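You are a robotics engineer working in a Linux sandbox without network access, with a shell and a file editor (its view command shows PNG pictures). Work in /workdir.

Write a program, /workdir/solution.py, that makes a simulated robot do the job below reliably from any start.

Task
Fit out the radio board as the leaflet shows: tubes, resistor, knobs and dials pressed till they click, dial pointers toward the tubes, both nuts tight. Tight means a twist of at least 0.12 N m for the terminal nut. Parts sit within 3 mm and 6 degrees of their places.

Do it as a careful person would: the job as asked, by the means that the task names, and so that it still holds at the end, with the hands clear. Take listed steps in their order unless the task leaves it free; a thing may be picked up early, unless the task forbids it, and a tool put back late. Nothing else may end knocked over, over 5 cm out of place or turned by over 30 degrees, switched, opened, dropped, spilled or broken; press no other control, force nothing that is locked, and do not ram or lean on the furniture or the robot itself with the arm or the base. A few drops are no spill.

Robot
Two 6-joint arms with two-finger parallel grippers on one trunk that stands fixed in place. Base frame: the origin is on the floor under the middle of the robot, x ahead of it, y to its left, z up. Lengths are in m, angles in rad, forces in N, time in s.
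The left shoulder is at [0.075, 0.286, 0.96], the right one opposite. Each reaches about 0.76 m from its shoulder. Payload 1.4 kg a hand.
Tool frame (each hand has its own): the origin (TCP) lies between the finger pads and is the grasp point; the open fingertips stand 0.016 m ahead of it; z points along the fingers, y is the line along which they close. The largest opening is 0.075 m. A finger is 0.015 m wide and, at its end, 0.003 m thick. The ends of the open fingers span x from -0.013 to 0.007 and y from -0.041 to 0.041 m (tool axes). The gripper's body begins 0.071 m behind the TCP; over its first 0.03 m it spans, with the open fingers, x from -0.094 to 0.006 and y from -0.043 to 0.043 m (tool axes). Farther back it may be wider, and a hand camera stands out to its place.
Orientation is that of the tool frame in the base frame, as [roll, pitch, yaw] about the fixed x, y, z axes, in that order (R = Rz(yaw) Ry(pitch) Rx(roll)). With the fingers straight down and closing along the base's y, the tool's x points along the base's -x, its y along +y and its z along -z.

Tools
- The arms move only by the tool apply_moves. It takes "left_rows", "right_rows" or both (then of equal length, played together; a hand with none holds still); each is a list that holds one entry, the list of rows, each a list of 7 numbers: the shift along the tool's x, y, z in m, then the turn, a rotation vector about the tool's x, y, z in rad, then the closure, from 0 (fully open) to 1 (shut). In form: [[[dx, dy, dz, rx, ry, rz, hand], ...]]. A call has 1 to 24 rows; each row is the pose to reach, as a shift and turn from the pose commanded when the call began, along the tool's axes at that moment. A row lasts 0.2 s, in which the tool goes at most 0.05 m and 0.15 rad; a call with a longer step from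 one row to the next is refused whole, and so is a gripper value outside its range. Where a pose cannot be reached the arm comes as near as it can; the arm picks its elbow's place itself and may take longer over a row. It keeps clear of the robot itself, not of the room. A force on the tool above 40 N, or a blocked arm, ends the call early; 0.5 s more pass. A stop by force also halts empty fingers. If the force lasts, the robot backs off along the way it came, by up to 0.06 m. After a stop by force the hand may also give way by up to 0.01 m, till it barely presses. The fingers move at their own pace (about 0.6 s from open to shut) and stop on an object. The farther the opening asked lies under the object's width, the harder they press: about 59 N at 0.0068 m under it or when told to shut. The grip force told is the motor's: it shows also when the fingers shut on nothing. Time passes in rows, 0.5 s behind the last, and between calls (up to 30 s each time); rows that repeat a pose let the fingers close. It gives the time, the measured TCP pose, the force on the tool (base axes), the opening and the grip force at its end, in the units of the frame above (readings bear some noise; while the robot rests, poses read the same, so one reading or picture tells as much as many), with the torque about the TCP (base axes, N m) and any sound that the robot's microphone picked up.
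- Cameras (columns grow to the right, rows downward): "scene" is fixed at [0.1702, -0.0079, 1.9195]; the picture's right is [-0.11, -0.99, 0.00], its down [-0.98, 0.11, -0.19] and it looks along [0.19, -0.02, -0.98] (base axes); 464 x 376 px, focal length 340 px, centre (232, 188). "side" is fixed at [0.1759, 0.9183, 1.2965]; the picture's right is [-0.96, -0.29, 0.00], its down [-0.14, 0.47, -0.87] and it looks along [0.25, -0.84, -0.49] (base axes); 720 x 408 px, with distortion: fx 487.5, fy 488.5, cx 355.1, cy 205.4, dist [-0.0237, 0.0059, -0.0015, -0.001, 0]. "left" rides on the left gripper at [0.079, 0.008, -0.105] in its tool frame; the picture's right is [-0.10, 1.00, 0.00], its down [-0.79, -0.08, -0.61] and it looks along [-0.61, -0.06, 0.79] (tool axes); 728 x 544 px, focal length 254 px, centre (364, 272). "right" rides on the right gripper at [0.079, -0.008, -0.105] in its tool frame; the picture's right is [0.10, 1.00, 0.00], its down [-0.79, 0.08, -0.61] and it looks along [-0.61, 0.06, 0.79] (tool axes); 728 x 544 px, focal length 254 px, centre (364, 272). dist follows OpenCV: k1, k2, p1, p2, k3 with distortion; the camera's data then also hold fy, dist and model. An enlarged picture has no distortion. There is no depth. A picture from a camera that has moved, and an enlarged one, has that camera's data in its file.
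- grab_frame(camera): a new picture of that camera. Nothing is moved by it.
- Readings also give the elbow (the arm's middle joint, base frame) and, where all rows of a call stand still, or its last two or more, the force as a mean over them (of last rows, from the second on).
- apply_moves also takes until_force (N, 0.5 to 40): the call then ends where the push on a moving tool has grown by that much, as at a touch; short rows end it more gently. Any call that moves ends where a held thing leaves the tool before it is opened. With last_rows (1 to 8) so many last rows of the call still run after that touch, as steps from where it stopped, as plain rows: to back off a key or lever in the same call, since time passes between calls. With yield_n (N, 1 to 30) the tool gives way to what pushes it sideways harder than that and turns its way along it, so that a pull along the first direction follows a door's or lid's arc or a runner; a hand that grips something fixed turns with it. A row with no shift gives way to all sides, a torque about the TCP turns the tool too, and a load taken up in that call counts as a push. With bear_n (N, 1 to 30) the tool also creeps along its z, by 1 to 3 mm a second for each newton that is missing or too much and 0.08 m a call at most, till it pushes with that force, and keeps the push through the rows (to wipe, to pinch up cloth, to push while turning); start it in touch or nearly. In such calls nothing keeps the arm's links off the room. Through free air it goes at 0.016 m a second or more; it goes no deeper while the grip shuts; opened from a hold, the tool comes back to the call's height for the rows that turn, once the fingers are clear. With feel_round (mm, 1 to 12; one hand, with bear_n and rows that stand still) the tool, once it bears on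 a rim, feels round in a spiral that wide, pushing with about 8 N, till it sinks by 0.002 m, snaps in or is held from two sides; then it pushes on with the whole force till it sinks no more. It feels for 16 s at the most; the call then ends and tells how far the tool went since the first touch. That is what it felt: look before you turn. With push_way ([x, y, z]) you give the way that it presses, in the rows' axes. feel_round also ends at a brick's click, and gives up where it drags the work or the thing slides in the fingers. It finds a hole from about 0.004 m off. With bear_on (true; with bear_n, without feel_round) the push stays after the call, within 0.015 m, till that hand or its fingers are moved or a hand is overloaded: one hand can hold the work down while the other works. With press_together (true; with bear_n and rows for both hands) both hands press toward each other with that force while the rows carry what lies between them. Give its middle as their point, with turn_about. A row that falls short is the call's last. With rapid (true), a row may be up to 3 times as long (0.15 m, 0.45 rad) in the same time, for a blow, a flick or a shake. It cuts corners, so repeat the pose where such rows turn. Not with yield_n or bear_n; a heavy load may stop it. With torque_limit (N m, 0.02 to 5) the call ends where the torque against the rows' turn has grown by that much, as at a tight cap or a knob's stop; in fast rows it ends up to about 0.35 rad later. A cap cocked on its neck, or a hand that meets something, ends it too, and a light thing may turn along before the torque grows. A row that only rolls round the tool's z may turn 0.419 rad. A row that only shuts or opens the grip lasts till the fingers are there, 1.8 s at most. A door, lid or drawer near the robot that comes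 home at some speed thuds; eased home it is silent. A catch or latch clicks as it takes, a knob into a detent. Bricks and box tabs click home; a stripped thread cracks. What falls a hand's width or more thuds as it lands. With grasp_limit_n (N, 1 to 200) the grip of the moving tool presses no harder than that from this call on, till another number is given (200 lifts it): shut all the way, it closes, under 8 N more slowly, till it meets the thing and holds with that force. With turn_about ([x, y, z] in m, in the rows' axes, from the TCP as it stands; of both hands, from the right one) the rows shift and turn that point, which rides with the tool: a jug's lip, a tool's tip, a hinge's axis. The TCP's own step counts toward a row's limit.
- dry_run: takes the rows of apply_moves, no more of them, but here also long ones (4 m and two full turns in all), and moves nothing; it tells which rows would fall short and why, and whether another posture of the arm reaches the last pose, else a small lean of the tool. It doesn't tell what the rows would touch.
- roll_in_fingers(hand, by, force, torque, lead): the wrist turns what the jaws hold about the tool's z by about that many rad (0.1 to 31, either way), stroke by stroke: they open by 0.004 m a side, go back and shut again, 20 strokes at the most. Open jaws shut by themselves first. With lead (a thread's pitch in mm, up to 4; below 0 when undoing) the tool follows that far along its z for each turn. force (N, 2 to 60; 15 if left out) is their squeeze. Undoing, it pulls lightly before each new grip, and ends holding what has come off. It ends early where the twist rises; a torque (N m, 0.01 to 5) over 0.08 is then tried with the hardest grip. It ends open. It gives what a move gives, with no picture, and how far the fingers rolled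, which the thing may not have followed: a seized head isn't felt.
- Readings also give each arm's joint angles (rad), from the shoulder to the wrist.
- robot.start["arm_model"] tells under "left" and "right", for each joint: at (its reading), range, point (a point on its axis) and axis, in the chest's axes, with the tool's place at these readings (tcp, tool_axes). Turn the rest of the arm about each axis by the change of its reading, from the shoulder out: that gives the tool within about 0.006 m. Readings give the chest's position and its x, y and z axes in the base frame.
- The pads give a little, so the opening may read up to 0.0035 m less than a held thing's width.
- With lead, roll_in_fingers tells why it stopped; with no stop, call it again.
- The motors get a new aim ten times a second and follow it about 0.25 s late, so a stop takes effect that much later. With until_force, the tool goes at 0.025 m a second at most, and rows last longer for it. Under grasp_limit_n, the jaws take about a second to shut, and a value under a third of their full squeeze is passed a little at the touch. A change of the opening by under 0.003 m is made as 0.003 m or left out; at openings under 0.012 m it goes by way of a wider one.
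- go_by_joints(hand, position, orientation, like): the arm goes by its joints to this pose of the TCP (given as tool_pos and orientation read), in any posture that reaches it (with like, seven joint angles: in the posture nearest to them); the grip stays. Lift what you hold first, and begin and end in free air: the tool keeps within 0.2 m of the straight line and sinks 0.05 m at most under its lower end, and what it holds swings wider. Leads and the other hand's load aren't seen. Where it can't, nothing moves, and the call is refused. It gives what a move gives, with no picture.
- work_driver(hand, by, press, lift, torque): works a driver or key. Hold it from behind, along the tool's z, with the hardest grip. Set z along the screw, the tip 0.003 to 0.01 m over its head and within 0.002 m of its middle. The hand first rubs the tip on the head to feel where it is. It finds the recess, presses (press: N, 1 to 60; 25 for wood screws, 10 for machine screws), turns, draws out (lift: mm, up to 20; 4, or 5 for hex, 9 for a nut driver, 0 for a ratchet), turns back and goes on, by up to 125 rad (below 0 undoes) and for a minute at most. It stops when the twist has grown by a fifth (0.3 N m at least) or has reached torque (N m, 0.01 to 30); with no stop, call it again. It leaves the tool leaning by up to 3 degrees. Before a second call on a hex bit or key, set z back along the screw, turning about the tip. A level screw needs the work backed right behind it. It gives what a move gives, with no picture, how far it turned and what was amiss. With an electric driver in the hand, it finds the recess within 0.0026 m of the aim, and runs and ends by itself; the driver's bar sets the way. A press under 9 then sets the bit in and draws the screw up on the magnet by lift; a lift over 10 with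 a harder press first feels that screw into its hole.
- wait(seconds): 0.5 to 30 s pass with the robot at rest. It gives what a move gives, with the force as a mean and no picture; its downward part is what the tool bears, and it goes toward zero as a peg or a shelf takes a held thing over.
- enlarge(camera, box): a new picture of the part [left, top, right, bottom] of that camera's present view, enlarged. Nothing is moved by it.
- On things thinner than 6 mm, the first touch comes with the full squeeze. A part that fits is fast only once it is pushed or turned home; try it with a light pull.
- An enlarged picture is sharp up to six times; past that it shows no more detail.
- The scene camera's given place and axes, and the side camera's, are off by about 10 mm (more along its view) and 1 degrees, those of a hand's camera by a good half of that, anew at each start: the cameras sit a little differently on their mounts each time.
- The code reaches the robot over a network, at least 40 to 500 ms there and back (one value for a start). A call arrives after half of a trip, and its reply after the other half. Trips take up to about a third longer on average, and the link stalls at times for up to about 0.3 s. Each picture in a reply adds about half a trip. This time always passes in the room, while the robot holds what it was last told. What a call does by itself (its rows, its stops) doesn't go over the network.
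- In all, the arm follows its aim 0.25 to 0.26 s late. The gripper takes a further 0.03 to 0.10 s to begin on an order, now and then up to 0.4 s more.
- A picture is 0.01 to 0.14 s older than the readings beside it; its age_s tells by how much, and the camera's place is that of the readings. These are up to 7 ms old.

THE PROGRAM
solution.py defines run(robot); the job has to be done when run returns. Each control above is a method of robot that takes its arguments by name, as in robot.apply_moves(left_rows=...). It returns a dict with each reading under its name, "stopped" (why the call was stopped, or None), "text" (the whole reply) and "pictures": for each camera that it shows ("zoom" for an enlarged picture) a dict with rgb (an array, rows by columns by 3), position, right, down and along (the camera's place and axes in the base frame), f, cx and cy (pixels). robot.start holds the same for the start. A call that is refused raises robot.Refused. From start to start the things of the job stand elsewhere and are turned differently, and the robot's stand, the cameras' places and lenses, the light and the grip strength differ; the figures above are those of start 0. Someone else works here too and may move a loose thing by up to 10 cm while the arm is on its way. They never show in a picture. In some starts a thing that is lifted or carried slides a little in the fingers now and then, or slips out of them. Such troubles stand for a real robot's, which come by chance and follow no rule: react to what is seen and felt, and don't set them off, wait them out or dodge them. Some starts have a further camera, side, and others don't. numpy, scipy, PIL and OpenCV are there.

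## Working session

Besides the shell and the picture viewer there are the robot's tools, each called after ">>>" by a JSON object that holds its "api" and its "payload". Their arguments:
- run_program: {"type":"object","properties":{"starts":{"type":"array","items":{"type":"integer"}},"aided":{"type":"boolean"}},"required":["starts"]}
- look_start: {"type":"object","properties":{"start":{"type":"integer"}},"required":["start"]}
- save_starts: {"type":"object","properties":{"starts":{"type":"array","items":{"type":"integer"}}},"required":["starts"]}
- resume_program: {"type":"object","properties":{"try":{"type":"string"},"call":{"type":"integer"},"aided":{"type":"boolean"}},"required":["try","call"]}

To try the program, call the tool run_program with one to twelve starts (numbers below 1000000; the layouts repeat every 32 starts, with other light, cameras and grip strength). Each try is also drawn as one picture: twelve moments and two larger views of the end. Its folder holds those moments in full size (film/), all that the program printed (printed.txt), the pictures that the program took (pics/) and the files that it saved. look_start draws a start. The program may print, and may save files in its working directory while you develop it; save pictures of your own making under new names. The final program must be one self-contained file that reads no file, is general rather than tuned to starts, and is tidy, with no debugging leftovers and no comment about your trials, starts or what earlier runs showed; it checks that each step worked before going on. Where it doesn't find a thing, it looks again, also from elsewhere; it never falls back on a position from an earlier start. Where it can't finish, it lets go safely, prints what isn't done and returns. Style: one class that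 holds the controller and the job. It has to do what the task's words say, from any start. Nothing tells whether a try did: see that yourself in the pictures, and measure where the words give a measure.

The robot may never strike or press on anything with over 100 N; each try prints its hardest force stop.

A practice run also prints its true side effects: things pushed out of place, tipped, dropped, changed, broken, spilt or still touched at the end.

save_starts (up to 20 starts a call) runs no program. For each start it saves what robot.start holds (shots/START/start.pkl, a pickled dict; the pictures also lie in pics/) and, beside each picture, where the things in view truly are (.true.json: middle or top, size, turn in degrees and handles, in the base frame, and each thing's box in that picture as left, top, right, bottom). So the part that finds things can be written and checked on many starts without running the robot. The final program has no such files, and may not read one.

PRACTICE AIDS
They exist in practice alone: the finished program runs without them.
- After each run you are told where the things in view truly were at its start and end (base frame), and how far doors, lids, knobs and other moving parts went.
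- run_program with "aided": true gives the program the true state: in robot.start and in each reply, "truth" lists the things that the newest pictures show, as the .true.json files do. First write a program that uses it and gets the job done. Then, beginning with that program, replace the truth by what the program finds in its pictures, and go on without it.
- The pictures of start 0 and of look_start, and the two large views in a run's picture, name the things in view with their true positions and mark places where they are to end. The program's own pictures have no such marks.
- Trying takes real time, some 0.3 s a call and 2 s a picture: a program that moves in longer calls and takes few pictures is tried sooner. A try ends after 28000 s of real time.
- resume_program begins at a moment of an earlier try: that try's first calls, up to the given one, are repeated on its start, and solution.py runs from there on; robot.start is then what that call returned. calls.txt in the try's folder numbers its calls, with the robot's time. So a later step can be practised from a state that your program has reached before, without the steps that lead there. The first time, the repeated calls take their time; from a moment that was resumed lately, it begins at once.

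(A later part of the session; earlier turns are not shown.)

```bash
cd /workdir && cat src/f_handle.py src/g_job.py
```

```text
    # Handling

    def aimed(self, hand):
        return self.tool(hand, self.arms[hand].target)

    def grip(self, hand, width):
        arm = self.arms[hand]
        arm.width = width
        self.play(hand, [arm.target], arm.force)
        return self.reply[hand + "_width"]

    def has_slipped(self, hand):
        part = self.arms[hand].held
        return part is not None and self.reply[hand + "_width"] < part.kind.grip[0]

    def glide(self, hand, pose, spacing=8 * MM, force=FREE):
        """Move the tool straight to a pose."""
        self.play(hand, self.line(hand, self.aimed(hand), pose, spacing), force)

    def bear(self, hand, force, steps=3):
        """Push with a force, by aiming as far off as the soft joints give."""
        self.play(hand, [self.arms[hand].target] * steps, force)

    def close_in(self, hand, part, grasp):
        """Bring the tool by sight to a pose in a resting part's frame, going on only while it is in line."""
        back, lead = BACK_OFF, np.zeros(3)
        goal = part.pose @ grasp @ shift(z=-back)
        self.travel(hand, self.solve(hand, goal))
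        for _ in range(6):
            view = self.hide_hand(self.look(hand, corners_of(part.kind, part.pose, 8 * MM)))
            fit = self.refit(view, part.kind, part.pose)
            if fit.share < 0.33 or length(fit.pose[:3, 3] - part.pose[:3, 3]) > 12 * MM:
                raise Failed("it is no longer where it was")
            part.pose, tool = fit.pose, self.tool(hand, view.angles)
            miss = (invert(tool) @ part.pose @ grasp @ shift(z=-back))[:3, 3]
            note('  see', fit.share, back * 1e3, miss * 1e3, lead * 1e3)
            if not back and length(miss * (1, 0.6, 1)) < 1.7 * MM:
                return
            lead += 0.6 * (invert(tool) @ goal)[:3, 3] * (not back, 1, not back)
            back = max(back - 2 * BACK_OFF / 3, 0) if abs(miss[1]) < 0.6 * GAP else back
            goal = part.pose @ grasp @ shift(z=-back)
            self.glide(hand, goal @ shift(*lead))
        if back:
            raise Failed("the hand does not get in line with it")

    def drag(self, part, hand, touch, way):
        """Draw a part that no grasp reaches toward open ground, under the shut fingertips."""
        self.grip(hand, 0)
        self.close_in(hand, part, invert(part.pose) @ shift(z=2 * HOVER) @ part.pose @ touch)
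        self.glide(hand, shift(z=-2 * HOVER) @ self.aimed(hand), 1.5 * MM, (0, 0, -2.5))
        part.pose = shift(*way) @ part.pose
        self.glide(hand, shift(*way) @ self.aimed(hand), 4 * MM, (0, 0, -2.5))
        self.bear(hand, FREE)
        self.glide(hand, shift(z=LIFT) @ self.aimed(hand))
        self.leave(hand, part)

    def leave(self, hand, part):
        """A part that is left leaning or tipped settles in its own way, so its pose is no longer known."""
        part.last_seen = middle_of(part.kind, part.pose)
        if abs(np.arccos(np.clip(part.pose[2, 2], -1, 1)) - part.kind.tilts[:, 0]).min() > 2 * DEG:
            self.park(hand)
            part.pose = None

    def take(self, hand, part, grasp):
        """Close in on a part and grip it."""
        arm = self.arms[hand]
        self.grip(hand, jaws(part.kind, GAP))
        self.close_in(hand, part, grasp)
        width = self.grip(hand, 0)
        note('gripped', width * 1e3)
        if not -5 * MM < width - jaws(part.kind, 0) < 2 * MM:
            self.grip(hand, jaws(part.kind, GAP))
            raise Failed("the fingers did not close on it properly")
        arm.grasp = arm.first_grasp = centred(invert(part.pose) @ self.tool(hand))
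        arm.held, part.pose = part, None

    def pick(self, hand, part, grasp):
        """Take a part, lift it and see how it sits in the fingers."""
        self.take(hand, part, grasp)
        self.glide(hand, shift(z=LIFT) @ self.aimed(hand))
        self.see_held(hand)

    def let_go(self, hand, pose):
        """Leave the held part at this pose and draw back as far as the arm can."""
        arm = self.arms[hand]
        with suppress(Stopped):
            self.bear(hand, FREE, 2)
        part, arm.held = arm.held, None
        part.pose, part.last_seen = pose, middle_of(part.kind, pose)
        self.grip(hand, jaws(part.kind, GAP))
        try:
            self.glide(hand, self.aimed(hand) @ shift(z=-BACK_OFF))
        except Failed:
            self.withdraw(hand)

    def set_down(self, hand, stopovers=None):
        """Put the held part on the bare table, where it can be taken up well again; if need be, from just above it."""
        arm, part = self.arms[hand], self.arms[hand].held
        poses, onward = stopovers or self.stopovers(part)
        for height in (0, 3 * MM, 6 * MM, 12 * MM):
            pose = self.destination(hand, shift(z=height) @ poses, onward)
            if pose is not None:
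                break
        else:
            raise Failed("there is no room to put it down")
        self.travel(hand, self.solve(hand, shift(z=LIFT) @ pose @ arm.grasp))
        try:
            self.see_held(hand)
        except Failed:
            if self.has_slipped(hand):
                raise
        self.glide(hand, shift(z=5 * MM) @ pose @ arm.grasp)
        self.glide(hand, shift(z=-1.5 * MM) @ pose @ arm.grasp, 2 * MM)
        self.let_go(hand, shift(z=-height) @ pose)
        note('down', np.arccos(pose[2, 2].clip(-1, 1)) / DEG, describe(pose @ arm.grasp), height * 1e3)
        self.leave(hand, part)

    def align(self, hand, seat, play):
        """Bring the held part by sight to a pose on the board."""
        arm, goal = self.arms[hand], self.aimed(hand)
        for gain in (1, 0.7, 0.5, 0.5, 0.5, 0.5):
            self.ease_in(hand, goal, shift(z=-HOVER) @ goal)
            seen = self.measure(hand, seat)
            miss = to_step(invert(seen) @ settle_spin(arm.held.kind, seat, seen))
            note(' align', (seen - seat)[:3, 3] * 1e3, miss[3:] / DEG)
            if length(miss[:3]) > 25 * MM or length(miss[3:]) > 25 * DEG:
                raise Failed("it has shifted in the fingers")
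            if length((seen - seat)[:3, 3] * (1, 1, 0.2)) < play and length(miss[3:] * (1, 1, 0.7)) < 1.5 * DEG:
                break
            goal = goal @ invert(arm.grasp) @ to_pose(gain * miss) @ arm.grasp
        return seen

    def enter(self, hand, spot, seat):
        """Lower the held part into its mount; where it lands beside it, lift it and correct the aim."""
        self.travel(hand, self.solve(hand, self.board @ shift(z=spot.headroom) @ seat @ self.arms[hand].grasp))
        if spot.headroom > spot.entry + 20 * MM:
            self.align(hand, shift(z=spot.headroom) @ seat, 2.5 * MM)
        self.glide(hand, shift(z=spot.entry + HOVER - spot.headroom) @ self.aimed(hand))
        offset = np.zeros(2)
        for attempt, spin in enumerate(np.array([0, 0, 4, -4, 0, 8, -8]) * DEG * bool(spot.kind.extras)):
            seen = self.align(hand, shift(*offset, spot.entry + HOVER) @ seat @ turn(Z, spin), 1 * MM)
            top = self.aimed(hand)
            self.glide(hand, shift(z=spot.lowered - (seen - seat)[2, 3]) @ top, 2 * MM)
            if spot.guided:
                self.bear(hand, (0, 0, -4), 4)
            miss = (self.measure(hand, seat) - seat)[:3, 3]
            note(' probe', miss * 1e3, self.reply[hand + '_wrist_force'], self.sounds[-2:])
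            if spot.guided and spot.entry - miss[2] > max(2.5 * MM, 0.32 * spot.entry) and length(miss[:2]) < 4 * MM:
                return self.glide(hand, shift(z=-spot.lowered) @ self.aimed(hand), force=(0, 0, -4))
            if not spot.guided and miss[2] < spot.lowered + 4 * MM and length(miss[:2]) < 1.5 * MM:
                return None
            self.glide(hand, top)
            offset = np.clip(offset - 0.6 * miss[:2] + self.random.normal(size=2) * 0.25 * MM * attempt, -3 * MM, 3 * MM)
        raise Failed("it does not go into its place")

    def press(self, hand):
        """Push the held part harder and harder; tells whether it clicked."""
        for force in PUSHES:
            if "snap" not in str(self.sounds):
                with suppress(Stopped):
                    self.bear(hand, force)
                note(' press', force, self.sounds[-1], self.reply[hand + '_wrist_force'], self.reply['stopped'] and 'stop')
        return "snap" in str(self.sounds)

    def press_home(self, hand, part, seat):
        """Press the held part until it clicks. Where no click is heard, a light pull tells whether it is fast."""
        height = 0.0
        if not self.press(hand):
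            self.bear(hand, FREE)
            height = (self.measure(hand, seat) - seat)[2, 3]
            self.glide(hand, shift(z=height + 8 * MM) @ self.aimed(hand), 3 * MM)
            part.seated = (self.measure(hand, seat) - seat)[2, 3] < height + 3 * MM
            note(' pull', height * 1e3, part.seated)
            if not part.seated:
                raise Failed("it does not click")
            self.glide(hand, shift(z=-8 * MM) @ self.aimed(hand))
        self.let_go(hand, self.board @ shift(z=height) @ seat)
        if height > 1.5 * MM:
            raise Failed("it sticks short of its place")

    def insert(self, hand, part, pose):
        """Put the held part in its place, let go of it and make sure that it is there."""
        seat = invert(self.board) @ pose
        self.sounds = []
        self.enter(hand, part.place, seat)
        if part.place.snaps:
            part.seated = True
            self.press_home(hand, part, seat)
        else:
            self.let_go(hand, self.board @ seat)
            self.check_place(part, hand)
        if not part.seated:
            raise Failed("it does not sit right")

    def press_again(self, part):
        """Take a part that sticks in its mount anew, and press it home."""
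        options = [(cost, hand, grasp) for hand in SIDE for grasp, cost in zip(*self.holds(hand, part, part.pose))]
        if not options:
            raise Failed("no grasp reaches it")
        _, hand, grasp = min(options, key=first_of)
        seat = invert(self.board) @ part.pose
        seat[2, 3] = part.place.seat[2, 3]
        self.sounds = []
        self.take(hand, part, grasp)
        self.press_home(hand, part, seat)

    # Tightening

    def plan_strokes(self, part):
        """The hand, and its grasps in clockwise order, that give the longest free stroke round a nut."""
        seat, best = self.board @ part.place.seat, (0, None, None)
        for hand in SIDE:
            obstacles = self.obstacles(hand, without=part)
            for lean in np.arange(-0.6, 1.1, 0.1):
                grasps = (shift(z=part.kind.grip[1:].mean()) @ pointing(-np.arange(NOTCHES) * 2 * np.pi / NOTCHES, lean)
                          @ shift(2.5 * MM, 0, -8.5 * MM))
                free = sum(self.rate_poses(hand, shift(z=depth) @ seat @ grasps, obstacles, jaws(part.kind, 4 * MM))
                           for depth in (0, -THREAD, LIFT)) < 15
                runs = np.array([np.roll(free, -k) for k in range(NOTCHES // 2)]).cumprod(0).sum(0)
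                merit = (runs.max() - 3) * (1 - 0.3 * abs(lean))
                if merit > best[0]:
                    best = merit, hand, np.roll(grasps, -runs.argmax(), 0)[:runs.max()]
        if best[1] is None:
            raise Failed("there is no room to turn it")
        note('strokes', best[1], len(best[2]), describe(seat @ best[2][len(best[2]) // 2]))
        return best[1:]

    def sweep(self, hand, poses):
        """Pass through these tool poses; gives the twist about the vertical that is felt at the end."""
        angles = self.solve(hand, poses)
        if np.isnan(angles).any(1).all():
            raise Failed("the way leads out of reach")
        self.play(hand, angles[~np.isnan(angles).any(1)])
        return self.reply[hand + "_ft_torque"][2]

    def tighten(self, part):
        """Run a nut down in a light grip, which slips once it is seated, and then pull it tight in a hard one."""
        hand, grasps = self.plan_strokes(part)
        loose, middle = jaws(part.kind, 4 * MM), len(grasps) // 2
        seat = self.board @ part.place.seat
        part.pose = shift(z=part.pose[2, 3] - seat[2, 3]) @ seat
        self.grip(hand, loose)
        self.travel(hand, self.solve(hand, shift(z=LIFT) @ part.pose @ grasps[middle]))
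        self.glide(hand, shift(z=12 * MM) @ part.pose @ grasps[middle])
        self.glide(hand, self.see_seated(part, hand)[1] @ grasps[middle])
        self.sweep(hand, self.aimed(hand) @ invert(grasps[middle]) @ grasps[:middle][::-1])
        advance, idle, passes = PITCH * (len(grasps) - 1) / NOTCHES, [], 0
        for stroke in range(int(1.8 * THREAD / advance) + 4):
            if stroke % round(PITCH / advance) == 0:
                error, pose = self.see_seated(part, hand)
                if error is None:
                    raise Failed("it does not show on its post")
                part.pose, pose = part.pose @ shift(z=error[2, 3]), pose @ shift(z=error[2, 3])
            nearly_down = len(idle) > 1 and seat[2, 3] - part.pose[2, 3] > THREAD - 1.2 * MM
            way = pose @ shift(z=-np.linspace(0, advance, len(grasps))) @ grasps
            self.grip(hand, jaws(part.kind, -1.8 * MM))
            idle.append(self.sweep(hand, way[:-2] if nearly_down else way))
            if nearly_down:
                twist = self.pull_tight(hand, pose, way[-3], np.median(idle))
                passes = passes + 1 + (twist > AMPLE_TWIST) if twist > TWIST else 0
            note(' stroke', stroke, (seat - part.pose)[2, 3] * 1e3, idle[-1], passes, self.reply[hand + '_width'])
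            self.grip(hand, loose)
            if passes >= 4:
                return self.glide(hand, shift(z=LIFT) @ self.aimed(hand))
            if not passes:
                part.pose, pose = part.pose @ shift(z=-advance), pose @ shift(z=-advance)
            self.sweep(hand, way[-3 if nearly_down else -1::-1])
        raise Failed("it does not get tight")

    def pull_tight(self, hand, pose, tool, idle):
        """Turn a nut on by small steps in the hardest grip; gives the highest twist that it has borne."""
        self.grip(hand, 0)
        highest = 0.0
        for angle in np.arange(3, 16, 3) * DEG:
            twist = self.sweep(hand, pose @ turn(Z, [-angle, -angle]) @ invert(pose) @ tool) - idle
            note('  twist', twist, self.sounds[-1])
            highest = max(highest, twist)
            if highest > AMPLE_TWIST or (angle > 5 * DEG and highest < 0.4 * TWIST):
                break
        return highest

    # The job

    def withdraw(self, hand):
        """Draw a hand out of whatever it was at. What may be fast on the board is let go, never lifted."""
        arm = self.arms[hand]
        if arm.held and arm.held.seated:
            self.let_go(hand, self.tool(hand) @ invert(arm.grasp))
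        if self.has_slipped(hand):
            arm.held.last_seen, arm.held = middle_of(arm.held.kind, self.tool(hand) @ invert(arm.grasp)), None
        if self.clearances(hand, arm.target, self.obstacles(hand)).min() < 8 * MM:
            if not arm.held and self.reply[hand + "_gripper_force"] > 3 and self.reply[hand + "_width"] > 3 * MM:
                self.grip(hand, min(self.reply[hand + "_width"] + 2 * GAP, OPENING))
            up = np.array([1.0] if arm.held else [0, 0.5, 1])[:, None]
            reach = np.linspace(0.25, 1, 4) * LIFT
            ways = shift(z=up * reach) @ self.aimed(hand) @ shift(z=(up - 1) * reach)
            room = np.minimum(self.clearances(hand, self.solve(hand, ways), self.obstacles(hand)).min(-1), 4 * MM)
            with suppress(Failed):
                self.glide(hand, ways[np.nan_to_num(room, nan=-1).sum(1).argmax(), -1])

    def recover(self):
        """After a mishap: draw the hands back, find the board if it is lost and put down what is still held."""
        for hand in SIDE:
            self.withdraw(hand)
        if self.board_lost:
            hand = "right" if self.arms["left"].held else "left"
            for each in (OTHER[hand], hand):
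                self.park(each)
            try:
                self.overlook_board(hand)
            finally:
                self.play(hand, [PARKED])
        for hand, arm in self.arms.items():
            if arm.held:
                self.set_down(hand)
        for hand in SIDE:
            self.park(hand)

    def inspect(self):
        """Look whether the coils and cans, which nothing holds down, are still in their places."""
        standing = [part for part in self.parts if part.pose is not None and (part.kind.extras or part.kind.name == "can")]
        for part in standing:
            covered = any(other.kind.height > part.kind.height and length((other.pose - part.pose)[:2, 3]) < 0.03
                          for other in standing)
            errors = (self.see_seated(part)[0] for _ in range(2))
            if part.seated and not covered and all(error is None or length(error[:3, 3]) > 6 * MM for error in errors):
                print(f"{part.kind.name}: it has left its place")
                part.pose, part.seated, part.done = None, False, False

    def account_for(self, part, anew):
        """After a mishap with a part, find out where it is, if asked without trusting its known pose."""
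        off_place = np.inf if part.last_seen is None else length((part.last_seen - (self.board @ part.place.seat)[:3, 3])[:2])
        if off_place < 0.03 and not part.seated and not part.place.snaps:
            self.check_place(part)
        self.inspect()
        if not part.seated:
            part.pose = None if anew else part.pose
            self.watch_table(part)

    def persist(self, step, part):
        """Repeat a step until it tells that it is done or one trouble keeps coming back; tells whether it got there."""
        troubles, troubled = [], False
        for _ in range(16):
            try:
                if troubled:
                    self.recover()
                    self.account_for(part, anew=troubles.count(troubles[-1]) > 1)
                    troubled = False
                if step(part):
                    return True
            except (Failed, self.robot.Refused) as trouble:
                print(f"{part.kind.name}: {trouble}")
                troubles, troubled = troubles + [str(trouble)], True
                if troubles.count(troubles[-1]) > 4:
                    break
        return False

    def fetch(self, part, stopovers=None):
        """Pick a part up, drawing it out first if need be; gives the hand and the stopovers, if it needs one."""
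        for _ in range(5):
            self.locate(part)
            plan = self.plan_pick(part, stopovers)
            if plan:
                hand, grasp, stopovers = plan
                note('grasp', hand, describe(part.pose @ grasp))
                self.pick(hand, part, grasp)
                return hand, stopovers
            plan = self.plan_drag(part)
            if plan:
                self.drag(part, *plan)
            elif stopovers:
                break
            else:
                self.make_room(part)
        raise Failed("no grasp reaches it")

    def move_aside(self, part, reserved):
        """Put a part on the open table, clear of these obstacles."""
        self.reserved = reserved
        stopovers, self.reserved = self.stopovers(part), []
        self.set_down(*self.fetch(part, stopovers))

    def make_room(self, part):
        """Move aside the loose part that stands in the way of reaching this one."""
        middle = middle_of(part.kind, part.pose)
        loose = sorted(((length(middle_of(other.kind, other.pose) - middle), other, other.pose) for other in self.parts
                        if other is not part and other.pose is not None and not other.seated), key=first_of)
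        hindrance = None
        for distance, other, _ in loose:
            if distance < 0.2 and not hindrance:
                other.pose = None
                hindrance = other if self.plan_pick(part) or self.plan_drag(part) else None
        for _, other, pose in loose:
            other.pose = pose
        if not hindrance:
            raise Failed("it is out of reach")
        self.move_aside(hindrance, [block(shift(*middle), 0, 0, -0.1, 0.1, 0.16)])
        self.scene = self.overview()

    def keep_reachable(self, part):
        """Move a part to the open table if those fitted before it would shut it in."""
        before = self.parts[:[other is part for other in self.parts].index(True)]
        if part.pose is None or not before or length((invert(self.board) @ part.pose)[:2, 3] / (0.36, 0.27)) > 1:
            return True
        poses = [other.pose for other in before]
        for other in before:
            other.pose = self.board @ other.place.seat
        shut_in = all(self.holds(hand, part, part.pose)[1].min(initial=np.inf) > 4.5 for hand in SIDE)
        reserved = [item for other in before for item in blocks_of(other.kind, other.pose)]
        for other, pose in zip(before, poses):
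            other.pose = pose
        if shut_in:
            note('shut in', part.kind.name)
            self.move_aside(part, reserved)
        return True

    def fit(self, part):
        """Take a part to its place, or to a stopover if no single grasp does; tells whether its turn is over."""
        if part is not self.pending()[0]:
            return True
        if not part.seated:
            hand, stopovers = self.fetch(part)
            if part.kind.extras:
                self.see_pins(hand)
            seat = (self.board @ part.place.seat)[None]
            pose = None if stopovers else self.destination(hand, seat, fitting=True)
            if pose is None:
                self.set_down(hand, stopovers)
                return False
            note('insert', describe(pose @ self.arms[hand].grasp))
            self.insert(hand, part, pose)
        elif part.place.snaps:
            self.press_again(part)
        if part.kind.name == "nut":
            self.tighten(part)
        part.done = True
        return True

    def pending(self):
        return [part for part in self.parts if not part.done]

    def review(self):
        """Check the table between two parts, and the board when all are fitted."""
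        if self.pending():
            self.watch_table()
        else:
            self.inspect()
        return True

    def build(self):
        try:
            self.take_stock()
            for part in self.parts:
                if not self.persist(self.keep_reachable, part):
                    self.recover()
            for _ in range(2 * len(self.parts)):
                with suppress(Failed, self.robot.Refused):
                    self.review()
                note('==', len(self.parts) - len(self.pending()), [part.kind.name for part in self.pending()[:1]], 't', self.reply['time_s'])
                if not self.pending() or not self.persist(self.fit, self.pending()[0]):
                    break
        except (Failed, self.robot.Refused) as trouble:
            print(f"Cannot go on: {trouble}")
        self.finish()
        missing = [part.kind.name for part in self.pending()]
        print("Not done: " + ", ".join(missing) if missing else "The radio is fitted out.")

    def finish(self):
        """Let go of everything and draw both arms back."""
        for _ in range(3):
            try:
                return self.recover()
            except (Failed, self.robot.Refused) as trouble:
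                print(f"Drawing back: {trouble}")


def run(robot):
    RadioBuilder(robot).build()
```

```bash
cd /workdir && cat src/e_find.py
```

```text
    # Finding things

    def survey(self):
        """Views of the whole table from both hands."""
        views = []
        for hand, side in SIDE.items():
            for x, y, heading, lean in OUTLOOKS:
                angles = self.solve(hand, shift(x, y * side, 0.98) @ pointing(heading * side, lean))
                if not np.isnan(angles).any() and self.clearances(hand, angles, self.obstacles(hand)).min() > 15 * MM:
                    self.travel(hand, angles)
                    views.append(self.hide_hand(self.look(hand, box=WIDE)))
        return views

    def view_of(self, points, elevation, distance, earlier, shunned=np.zeros(3)):
        """Go and look at these points from about this elevation, not from a shunned side nor as in the earlier views."""
        middle = points.mean(0)

        def cost(rays):
            alike = sum(np.maximum(unit(rays) @ unit(view.pose[:3, 3] - middle) - 0.75, 0) for view in earlier)
            return (2 * abs(np.arcsin(unit(rays)[:, 2]) - elevation) + 4 * length(rays) + 6 * alike
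                    + 3 * np.maximum(unit(rays) @ shunned, 0))

        _, angles, hand = min((self.vantage(hand, middle, cost, distance) for hand in SIDE), key=first_of)
        if angles is None:
            raise Failed("there is no place to look from")
        self.travel(hand, angles)
        return self.hide_hand(self.look(hand, points))

    def search(self, views, parts, least):
        """Find in these views where the given parts lie, if they show with at least this merit; tells whether all do."""
        fixed = self.walls + [place_block(self.board, BOARD_BLOCKS[0])]
        for view in views:
            view.wood, view.usual = wood_map(view, self.table, fixed + self.racks)
        maps = {height * MM: tint_maps(views, height * MM) for height in (7, 17, 35, 60)}
        for kind_of_part in KINDS.values():
            lost = [part for part in parts if part.kind is kind_of_part]
            if lost:
                taken = fixed + [item for part in self.parts if part.pose is not None
                                 for item in blocks_of(part.kind, part.pose)]
                poses = search_parts(views, maps, kind_of_part, self.table, taken, self.doubt, len(lost), least)
                # Those nearest to the row of sockets go first, before tall tubes stand beside them.
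                poses.sort(key=lambda pose: length(((invert(self.board) @ pose)[:2, 3] - (0, 0.1)) * (0.4, 1)))
                for part, pose in zip(lost, poses):
                    part.pose, part.last_seen = pose, middle_of(part.kind, pose)
                note('found', kind_of_part.name, [middle_of(kind_of_part, pose) * 1e3 for pose in poses])
        return all(part.pose is not None for part in parts)

    def calibrate_scene(self):
        """Correct the fixed camera's pose by how it sees the board."""
        whole = to_view(self.robot.start["pictures"]["scene"])
        middle, size = project(whole, self.board[:3, 3]), np.array(whole.clear.shape[::-1])
        corner = np.clip(middle - size / 5, 0, 0.6 * size)
        box = np.round(np.r_[corner, corner + 0.4 * size], 2).tolist()
        view = to_view(self.robot.enlarge(camera="scene", box=box)["pictures"]["zoom"])
        fit = search_board(view, [self.board] + spot_board(view)[:3])
        note('scene', fit and (fit.share, S(invert(self.board) @ fit.pose)))
        close = fit and abs(heading_of(invert(self.board) @ fit.pose)) < 10 * DEG
        self.scene_pose = self.board @ invert(fit.pose) @ whole.pose if close else whole.pose

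    def overview(self):
        """The fixed camera's view of the table, with both arms parked."""
        for hand in SIDE:
            self.park(hand)
        view = to_view(self.robot.grab_frame(camera="scene")["pictures"]["scene"])
        view.pose = self.scene_pose
        for hand in SIDE:
            for centre, radius in zip(*self.balls(hand, PARKED, OPENING)):
                hide(view, square_round(centre, radius))
        return view

    def take_stock(self):
        """Calibrate the arms and find the board, its surroundings and the parts."""
        for hand, arm in self.arms.items():
            arm.width = 0.0
            self.play(hand, [PARKED])
        for hand in SIDE:
            self.calibrate_arm(hand)
        self.calibrate_scene()
        views = self.survey()
        self.walls, self.racks, self.table = spot_furniture(views, self.board)
        self.doubt = 0.15 * np.clip(length(MAP - self.board[:3, 3]) / 0.1 - 5.2, 0, 1.5)
        self.search(views, self.parts, 0.4)
        self.scene = self.overview()

    def examine(self, part):
        """Look closely at a loose part, from several sides if need be; tells whether it is really there."""
        kind_of_part, views, surest = part.kind, [], 1.0
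        for remaining in (2, 1, 0):
            # A coil's pins show from low down, and not from its top end.
            elevation, shunned = (24, part.pose[:3, 2] * (1, 1, 0)) if kind_of_part.extras else (55, np.zeros(3))
            views.append(self.view_of(corners_of(kind_of_part, part.pose, 20 * MM), elevation * DEG, (0.16, 0.4), views, shunned))
            middle = shift(*middle_of(kind_of_part, part.pose))
            fits = [max((check_part(views, kind_of_part, shift(*shake) @ middle @ turn(Z, end) @ invert(middle) @ part.pose)
                         for shake in np.array([(0, 0), (1, 0), (-1, 0), (0, 1), (0, -1)]) * 9 * MM), key=first_of)
                    for end in ((0,) if is_upright(part.pose) else (0, np.pi))]
            if kind_of_part.extras:
                fits = [fit for fit in fits if not any(is_reversed(view, kind_of_part, fit[1]) for view in views)] or fits
            share, pose = fits[-1] if fits[-1][0] > fits[0][0] + 0.06 else fits[0]
            spins = kind_of_part.period and pose[2, 2] > -0.3
            if spins and share > 0.5:
                lead, spun = max((find_spin(views[-1], kind_of_part, self.refit(views[-1], kind_of_part, near).pose)
                                  for good, near in fits if good > 0.8 * share), key=first_of)
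                surest, pose = (lead, spun) if lead > surest else (surest, pose)
            note('examine', views[-1].hand, [fit[0] for fit in fits], surest, (middle_of(kind_of_part, pose) - middle[:3, 3]) * 1e3, pose[:3, 2] @ part.pose[:3, 2])
            if share > 0.45:
                part.pose, part.last_seen = pose, middle_of(kind_of_part, pose)
                if share > (0.56 if len(views) > 1 else 0.66) and (surest > 3 or not spins or not remaining):
                    return True
            elif len(views) > 1 or share < 0.3:
                break
        return False

    def likely_places(self, part):
        """Sets of points to search for a lost part: what has turned up and where it was, round there, then anywhere."""
        if part.last_seen is not None:
            known = [item for other in self.parts if other.pose is not None for item in blocks_of(other.kind, other.pose)]
            unexplained = self.arrivals * (np.min([gap_to(known, MAP + (0, 0, z)) for z in (0.01, 0.04)], 0) > 5 * MM)
            note('arrivals', [point * 1e3 for point in spot_arrivals(unexplained, part.kind)])
            below = np.r_[part.last_seen[:2], TABLE]
            yield spot_arrivals(unexplained, part.kind) + [below]
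            views = []
            for _ in range(3):
                views.append(self.view_of(square_round(below, 0.13), 70 * DEG, (0.28, 0.45), views))
            if self.search(views, [part], 0.5):
                yield [part.last_seen]
        for _ in range(3):
            if self.search(self.survey(), [part], 0.3):
                yield [part.last_seen]

    def views_round(self, point, reach):
        """Views of a point from up to three sides, well above whatever may lie there."""
        views, self.reserved = [], [block(shift(*point[:2], TABLE), 0, 0, 0, 0.045, 0.16)]
        with suppress(Failed):
            for elevation in (60, 42, 42):
                views.append(self.view_of(square_round(np.r_[point[:2], TABLE + 0.025], reach), elevation * DEG, (0.18, 0.4), views))
        self.reserved = []
        return views

    def identify(self, part, points):
        """Tells whether a part lies near one of these points, in whatever way. A doubtful pose has to show twice."""
        kind_of_part, part.pose = part.kind, None
        things = [item for item in self.things() if not any(item is rack for rack in self.racks)]
        leads = [(0.6, point, np.inf, 2) for point in points]
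        while leads:
            _, point, earlier, looks_left = leads.pop(np.argmax([lead[0] for lead in leads]))
            self.doubt += 0.06 * (length((MAP - point)[..., :2]) < 0.03) * looks_left
            views = self.views_round(point, 0.6 * kind_of_part.height + 0.035)
            share, pose = find_pose(views, kind_of_part, point, things, self.racks) if len(views) > 1 else (0, None)
            note('identify', point * 1e3, share, pose is not None and (middle_of(part.kind, pose) * 1e3, np.arccos(pose[2, 2].clip(-1, 1)) / DEG))
            if share > 0.42:
                point, spine = middle_of(kind_of_part, pose), carry(pose, kind_of_part.balls[:, :3])
                if share > 0.7 or (share > 0.53 and abs(spine - earlier).max() < 6 * MM):
                    part.pose, part.last_seen = pose, point
                    return True
                leads += [(share, point, spine, looks_left - 1)] if looks_left else []
        return False

    def find_again(self, part):
        """Search for a lost part; tells whether it was found."""
        for points in self.likely_places(part):
            if part.pose is not None and self.examine(part):
                return True
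            if self.identify(part, points):
                if part.kind.period:
                    self.examine(part)
                return True
        return False

    def watch_table(self, needed=None):
        """Take a new overview and search for all loose parts that have left their places; one may be needed now."""
        before, self.scene = self.scene, self.overview()
        change, fresh = compare_views(before, self.scene)
        self.arrivals = sample(fresh, map_pixels(self.scene, TABLE + 0.02)) * self.table
        loose = [part for part in self.parts if not part.seated and part.last_seen is not None and part is not needed]
        gone = [part for part in loose
                if part.pose is None or (change_on(self.scene, change, part) > 0.008 and not self.examine(part))]
        note('watch', [part.kind.name for part in gone])
        for part in gone:
            part.pose = None
        if needed and not self.find_again(needed):
            raise Failed("it is not to be found")
        for part in gone:
            if not self.find_again(part):
                part.last_seen = None

    def locate(self, part):
        """Make sure where and how a loose part lies."""
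        if part.pose is None or not self.examine(part):
            part.pose = None
            self.watch_table(part)

    def refit(self, view, kind_of_part, pose):
        """Fit a resting part closely, near a known pose."""
        return fit_part(view, kind_of_part, pose, resting(kind_of_part, pose, 4, 1, 0.4, 6), (7, 4, 2, 1), 0.3 * MM)

    def fit_board(self, view):
        """The board's pose as it shows in a view, whatever may hide some of it."""
        arm, clear = self.arms[view.hand], view.clear.copy()
        self.hide_hand(view)
        for part in self.parts:
            pose = self.tool(view.hand, view.angles) @ invert(arm.grasp) if part is arm.held else part.pose
            for item in [] if pose is None else blocks_of(part.kind, pose):
                hide(view, block_points(item))
        for spread, reaches in ((3, (6, 3, 1.5, 0.8, 0.5)), (8, (14, 9, 6, 3, 1.5, 0.8, 0.5))):
            fit = fit_edges([view], board_edges, self.board, certainty(spread, spread, 2, 0.4, 0.4, spread / 6), reaches)
            note('  board', S(invert(self.board) @ fit.pose), fit.share, fit.count)
            if fit.share > 0.35 or fit.sought < 40:
                view.clear = clear
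                if fit.share <= 0.35:
                    return self.board
                if length((fit.pose - self.board)[:2, 3]) > 7 * MM:
                    self.move_board(fit.pose)
                return fit.pose
        self.board_lost = True
        raise Failed("the board does not show where it was")

    def see_held(self, hand, around=None):
        """Measure how the part sits in the fingers, in a view that also shows the surroundings of a point."""
        arm = self.arms[hand]
        kind_of_part = arm.held.kind
        points = corners_of(kind_of_part, self.tool(hand) @ invert(arm.grasp), 8 * MM)
        view = self.look(hand, points if around is None else np.vstack([points, square_round(around, 0.06)]))
        tool, taken = self.tool(hand, view.angles), invert(arm.first_grasp)
        steady, slid = (fit_part(view, kind_of_part, tool @ taken,
                                 reframe(certainty(slide, 1.5, slide, 0.7, swivel, 0.7), taken), reaches, 0.3 * MM)
                        for slide, swivel, reaches in ((1.5, 0.6, (4, 2, 1, 0.6)), (6, 8, (12, 7, 4, 2, 1, 0.6))))
        # A loose fit always finds a few edges more; the farther it has strayed, the more it has to gain.
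        strayed = abs(to_step(invert(steady.pose) @ slid.pose)[:5] / (4 * MM, 4 * MM, 6 * MM, 4 * DEG, 4 * DEG)).max()
        fit = slid if slid.share > steady.share + np.interp(strayed, (0.5, 1), (0.07, 0.16)) else steady
        lead, spun = find_spin(view, kind_of_part, fit.pose) if len(kind_of_part.marks) else (0, fit.pose)
        spin = heading_of(invert(fit.pose) @ spun)
        pose = fit.pose @ turn(Z, spin * (0.4 if abs(spin) < 7 * DEG else 1) * (lead > 8))
        note('  held', S(arm.first_grasp @ invert(tool) @ pose), (steady.share, slid.share), lead)
        if fit.share < 0.33:
            raise Failed("it does not show in the fingers")
        arm.grasp = invert(pose) @ tool
        arm.first_grasp = arm.grasp if fit is slid else invert(pose) @ fit.pose @ arm.first_grasp
        return view

    def posture_to_show(self, hand):
        """Motor angles that turn the foot of the held part toward the camera of the other, parked hand."""
        arm, draw, count = self.arms[hand], self.random.uniform, 60000
        camera, foot = self.camera(OTHER[hand], PARKED), invert(arm.grasp)
        rays = unit(np.c_[draw(-1.15, 1.15, count), draw(-0.85, -0.2, count), np.ones(count)])
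        tools = shift(*carry(camera, rays * draw(0.2, 0.34, (count, 1))).T) @ to_pose(
            np.c_[0 * rays, Rotation.random(count, self.random).as_rotvec()]) @ arm.grasp
        angles, sight = self.solve(hand, tools), unit((arm.grasp @ invert(tools) @ camera)[:, :3, 3])
        costs = (6 * abs(np.arccos(-sight[:, 2]) - 35 * DEG) + 0.4 * length(angles - arm.target)
                 + np.exp(-np.minimum(angles - LOWEST, HIGHEST - angles) / 0.12).sum(1))
        best = np.argsort(costs)[:np.isfinite(costs).sum()]
        best = best[self.clearances(hand, angles[best], self.obstacles(hand)).min(1) > 18 * MM][:300]
        if not len(best):
            raise Failed("there is no room to show its pins")
        lines, balls = carry(foot, sight[best, None] * np.linspace(0.02, 0.2, 10)[:, None]), hand_balls(arm.width)
        hidden = (length(lines[:, :, None] - balls[:, :3]) - balls[:, 3]).min((1, 2)) < 8 * MM
        return angles[best[np.argmin(hidden)]]

    def see_pins(self, hand):
        """Measure the spin of a held coil with the other hand's camera: from its own, the coil hides its pins."""
        arm = self.arms[hand]
        kind_of_part = arm.held.kind
        for _ in range(3):
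            self.travel(hand, self.posture_to_show(hand))
            pose = self.tool(hand) @ invert(arm.grasp)
            view = self.hide_hand(self.look(OTHER[hand], corners_of(kind_of_part, pose, 15 * MM)))
            fit = fit_edges([view], lambda eye: solid_edges(kind_of_part.solid, eye, np.array(SHINY), 1.5 * MM), pose,
                            resting(kind_of_part, pose, 6, 6, 2, 2), (14, 9, 5, 3, 1.5, 1), 0.3 * MM)
            lead, spun = find_spin(view, kind_of_part, fit.pose)
            spin = turn(Z, -heading_of(invert(pose) @ spun))
            note('pins', S(invert(pose) @ fit.pose), fit.share, lead, heading_of(spin) / DEG)
            if fit.share > 0.4 and lead > 4:
                arm.grasp, arm.first_grasp = spin @ arm.grasp, spin @ arm.first_grasp
                return
            if fit.share > 0.4 and is_reversed(view, kind_of_part, fit.pose):
                arm.grasp, arm.first_grasp = END_FOR_END @ arm.grasp, END_FOR_END @ arm.first_grasp
                raise Failed("it is held the wrong way round")
        raise Failed("its pins do not show")

    def measure(self, hand, seat):
        """Where the held part is, in the board's frame."""
        view = self.see_held(hand, (self.board @ seat)[:3, 3])
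        return invert(self.fit_board(view)) @ self.tool(hand, view.angles) @ invert(self.arms[hand].grasp)

    def see_seated(self, part, hand=None, elevation=45 * DEG):
        """How far a part on the board is off its known pose, and that pose, as this hand or a fresh view shows it."""
        points = np.vstack([square_round(part.pose[:3, 3], 0.06), corners_of(part.kind, part.pose, 5 * MM)])
        view = self.hide_hand(self.look(hand, points)) if hand else self.view_of(points, elevation, (0.16, 0.4), [])
        seat = invert(self.board) @ part.pose
        expected = self.fit_board(view) @ seat
        # The mount holds it from the sides, which settles what one view leaves open.
        fit = fit_part(view, part.kind, expected, resting(part.kind, expected, 1, 3, 1.5, 3), (6, 3, 1.5, 1), 0.2 * MM)
        note('seated', S(invert(expected) @ fit.pose), fit.share)
        return invert(expected) @ fit.pose if fit.share > 0.3 else None, expected

    def check_place(self, part, hand=None):
        """Look whether a part that nothing holds down sits in its place: with this hand, and then from lower down."""
        part.pose = self.board @ part.place.seat
        for witness, elevation, highest in ((hand, 45, 2.5 * MM), (None, 30, 3.5 * MM)):
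            error, _ = self.see_seated(part, witness, elevation * DEG)
            if error is not None and error[2, 3] < highest and length(error[:2, 3]) < 4.5 * MM and error[2, 2] > np.cos(5 * DEG):
                part.seated, part.last_seen = True, middle_of(part.kind, part.pose)
                return
        part.pose = None
```

```bash
cd /workdir && sed -n 168,335p src/b_model.py
```

```text
    before, here, after = response[:, :-2], response[:, 1:-1], response[:, 2:]
    bend = np.minimum(before + after - 2 * here, -1e-9)
    offsets = offsets[:, 3:-3] + step[:, None] * np.clip(0.5 * (before - after) / bend, -1, 1)
    strength = np.maximum(here, 0) ** 2 * ((here >= before) & (here > after) & (abs(offsets) < 1.3 * reach[:, None]))
    strength = strength / (strength + 0.05 ** 2 + 0.15 * strength.sum(1, keepdims=True)) * 1.2
    best = np.arange(len(edges))[:, None], np.argsort(-strength, 1)[:, :3]
    noise = np.hypot(np.hypot(0.15 * MM, 0.4 * pixel), 0.4 * step)
    return np.c_[across, np.cross(edges[:, :3], across), noise, offsets[best], strength[best]]


def fit_edges(views, edges_for, pose, information, reaches, slack=0.0):
    """Move a model onto its edges in the views, held near the first pose by the prior information.

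    Many trial moves are refined side by side. Gives the best one's pose, the share
    of its edges that were found, their number, the number sought and what they tell.
    """
    first = pose
    for reach in np.multiply(reaches, MM):
        found = np.vstack([find_edges(view, edges_for(eye_in(view, pose)), pose, reach) for view in views])
        gradient, noise, offsets, strengths = found[:, :6], np.hypot(found[:, 6], slack), found[:, 7:10], found[:, 10:]
        products = (gradient[:, :, None] * gradient[:, None]).reshape(-1, 36)
        moved = to_step(invert(first) @ pose)
        spread = np.linalg.inv(information + gradient.T @ gradient / (len(found) + 1) / (0.3 * reach) ** 2)
        steps = TRIALS @ np.linalg.cholesky(spread).T
        for share in (0.4, 0.25, 0.15, 0.1, 0.1, 0.1):
            misses = (offsets - (steps @ gradient.T)[..., None]) / np.maximum(share * reach, 1.5 * noise)[:, None]
            agreement = strengths / (1 + misses ** 2) ** 2
            weights = agreement / (2 * noise[:, None]) ** 2
            told = (weights.sum(-1) @ products).reshape(-1, 6, 6)
            pull = (weights * offsets).sum(-1) @ gradient - information @ moved
            steps = np.linalg.solve(told + information, pull[..., None])[..., 0]
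        counts = (strengths * np.exp(-0.5 * misses ** 2)).max(-1).sum(-1)
        best = np.argmax(counts - 2 * (((moved + steps) @ information) * (moved + steps)).sum(-1))
        pose = pose @ to_pose(steps[best])
    return SimpleNamespace(pose=pose, share=counts[best] / max(len(found), 10), count=counts[best], sought=len(found),
                           information=told[best])


TRIALS = np.random.default_rng(0).normal(size=(24, 6)) * np.linspace(0, 1, 24)[:, None] ** 0.3


def certainty(*spreads):
    """Information matrix from the spreads of three shifts (mm) and three turns (degrees)."""
    return np.diag(1 / (np.array(spreads) * np.repeat([MM, DEG], 3)) ** 2)


# Maps of the table seen from above: rows run along x, columns along y.
CELL = 2.5 * MM
MAP_X, MAP_Y = np.meshgrid(np.arange(0.12, 0.88, CELL), np.arange(-0.72, 0.72, CELL), indexing="ij")
MAP = np.stack([MAP_X, MAP_Y, np.full_like(MAP_X, TABLE)], -1)


def map_pixels(view, height):
    return project(view, MAP + (0, 0, height - TABLE))


def match(terms_at, yaws, allowed, count):
    """Scores and poses on the table, best first, at which maps are high at given offsets (map, x, y)."""
    best, turns = np.zeros(MAP_X.shape), np.zeros(MAP_X.shape)
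    for yaw in yaws:
        terms = terms_at(yaw)
        offsets = np.round(carry(turn(Z, yaw), np.array([(x, y, 0) for _, x, y in terms])) / CELL).astype(int)
        score = sum(np.roll(term[0], -offset[:2], (0, 1)) for term, offset in zip(terms, offsets)) / len(terms)
        turns[score > best], best = yaw, np.maximum(best, score)
    best, matches = best * allowed, []
    for _ in range(count):
        at = np.unravel_index(best.argmax(), best.shape)
        matches.append((best[at], shift(*MAP[at]) @ turn(Z, turns[at])))
        best[length(MAP - MAP[at]) < 0.025] = 0
    return matches


def spot_board(view):
    """Likely board poses, best first: where dark sockets, pale coil bases and washers lie in their pattern."""
    grey = np.log(view.image.mean(-1))
    patterns = []
    for places, radius, height, sign in ((SOCKETS, 15, 14, -1), (COIL_PLACES, 20, 10, 1), (SHAFTS, 8, 3, 1)):
        pixels = map_pixels(view, TABLE + BOARD_TOP + height * MM)
        above, cells = sample(grey, pixels), radius * MM / CELL
        blob = sign * (blur(above, 0.5 * cells) - blur(above, 1.1 * cells))
        slope = np.hypot(*np.gradient(blur(above, 0.8 * cells))) * cells
        evidence = np.clip((blob - slope) / 0.06, 0, 1) * (sample(view.clear, pixels) == 255)
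        patterns += [(blur(cv2.dilate(evidence, np.ones((5, 5))), 1.5), x * MM, y * MM) for x, y in places]
    matches = []
    for yaw in np.arange(0, 360, 2) * DEG:
        score = 0
        for evidence, x, y in patterns:
            offset = np.round((turn(Z, yaw) @ (x, y, 0, 1))[:2] / CELL).astype(int)
            score = score + np.roll(evidence, -offset, (0, 1))
        at = np.unravel_index(score.argmax(), score.shape)
        matches.append((score[at], shift(MAP_X[at], MAP_Y[at], TABLE + BOARD_TOP) @ turn(Z, yaw)))
    return [pose for _, pose in sorted(matches, key=lambda match: -match[0])[:6]]


def search_board(view, guesses):
    """Fit the board from rough guesses, shaking them a little until one fit is convincing."""
    shakes = np.random.default_rng(0).normal(size=(8, 6)) * np.repeat([4 * MM, 2.5 * DEG], 3) * (1, 1, 2, 1, 1, 0.3)
    best = None
    for shake in [np.zeros(6), *shakes]:
        for guess in guesses:
            fit = fit_edges([view], board_edges, guess @ to_pose(shake), certainty(15, 15, 15, 3, 3, 3),
                            (9, 7, 5, 4, 3, 2, 1.5, 1))
            if best is None or fit.count > best.count:
                best = fit
            if best.share > 0.48 and best.count > 60:
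                return best
    return best if best.share > 0.38 and best.count > 60 else None


def tool_pose(hand, angles, errors):
    """True tool pose of an arm with these errors at these motor angles."""
    bent = angles + errors[:6] + errors[6:12] * weight_torques(angles)
    return foot_pose(hand, errors) @ chain(bent)[-1]


def foot_pose(hand, errors):
    return shift(0.06, 0.3 * SIDE[hand], 0.96) @ to_pose(errors[12:18])


def camera_mount(hand, errors):
    return MOUNT[hand] @ to_pose(errors[18:24])


NO_ERRORS = np.zeros(24)


def block(pose, half_x, half_y, bottom, top, radius=0.0):
    """Obstacle: an upright box in the pose's frame, widened by a radius; a cylinder where the box is thin."""
    return invert(pose @ shift(z=(bottom + top) / 2)), np.array([half_x, half_y, (top - bottom) / 2]), radius


def distance_to(obstacles, points):
    """Distance from each point to the table or the nearest obstacle; those far from it are left out."""
    flat = points.reshape(-1, 3)
    columns, nearest = np.ascontiguousarray(flat.T, np.float32), flat[:, 2] - TABLE
    for inverse, half, radius in obstacles:
        centre = -inverse[:3, 3] @ inverse[:3, :3]
        reach = half @ abs(inverse[:3, :3]) + radius + 0.05
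        near = np.flatnonzero(columns[2] < np.float32(centre[2] + reach[2]))
        for axis in (Y, X):
            near = near[abs(columns[axis, near] - centre[axis]) < reach[axis]]
        if len(near):
            x, y, z = abs(inverse[:3, :3] @ columns[:, near] + inverse[:3, 3:]) - half[:, None]
            side = np.hypot(np.maximum(x, 0), np.maximum(y, 0)) + np.minimum(np.maximum(x, y), 0) - radius
            outside = np.hypot(np.maximum(side, 0), np.maximum(z, 0))
            nearest[near] = np.minimum(nearest[near], outside + np.minimum(np.maximum(side, z), 0))
    return nearest.reshape(points.shape[:-1])


# Balls that cover a finger (x, z, radius) and the rest of the hand (x, y, z, radius).
FINGER_BALLS = np.array([
    (4.5, 14.5, 1.6), (-5.5, 14.5, 1.6), (4, 8, 2.2), (-12, 7, 2.2), (3, 0, 3), (-7, 0, 3), (-19, 0, 3), (2, -9, 4),
    (-12, -11, 4), (-28, -9, 4), (1, -20, 5.5), (-19, -23, 6), (-38, -19, 5), (-1, -33, 8), (-30, -36, 8),
    (-52, -31, 6), (-4, -51, 11), (-25, -52, 11), (-48, -50, 11), (-70, -48, 10), (-91, -55, 10)]) * MM
HAND_BALLS = np.array(
    [(x, y, -75, 18) for x in (-80, -44, -8) for y in (-32, 0, 32)] + [(-44, 0, z, 34) for z in (-105, -135, -166)]
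    + [(-84, 0, -100, 18), (0, 0, -113, 12), (28, 0, -114, 12), (56, 0, -115, 14), (88, 0, -117, 23)]) * MM
LINK_BALLS = {3: np.array([(0, 0, 0, 42), (-55, 0, 74, 38), (-55, 0, 35, 32)]) * MM,
              2: np.array([(-60, 0, 185, 34), (-60, 0, 125, 34)]) * MM}


def hand_balls(width):
    x, z, radius = FINGER_BALLS.T
    return np.vstack([np.c_[x, side * (width / 2 + radius), z, radius] for side in (-1, 1)] + [HAND_BALLS])


def place_block(pose, item):
    return item[0] @ invert(pose), item[1], item[2]
```

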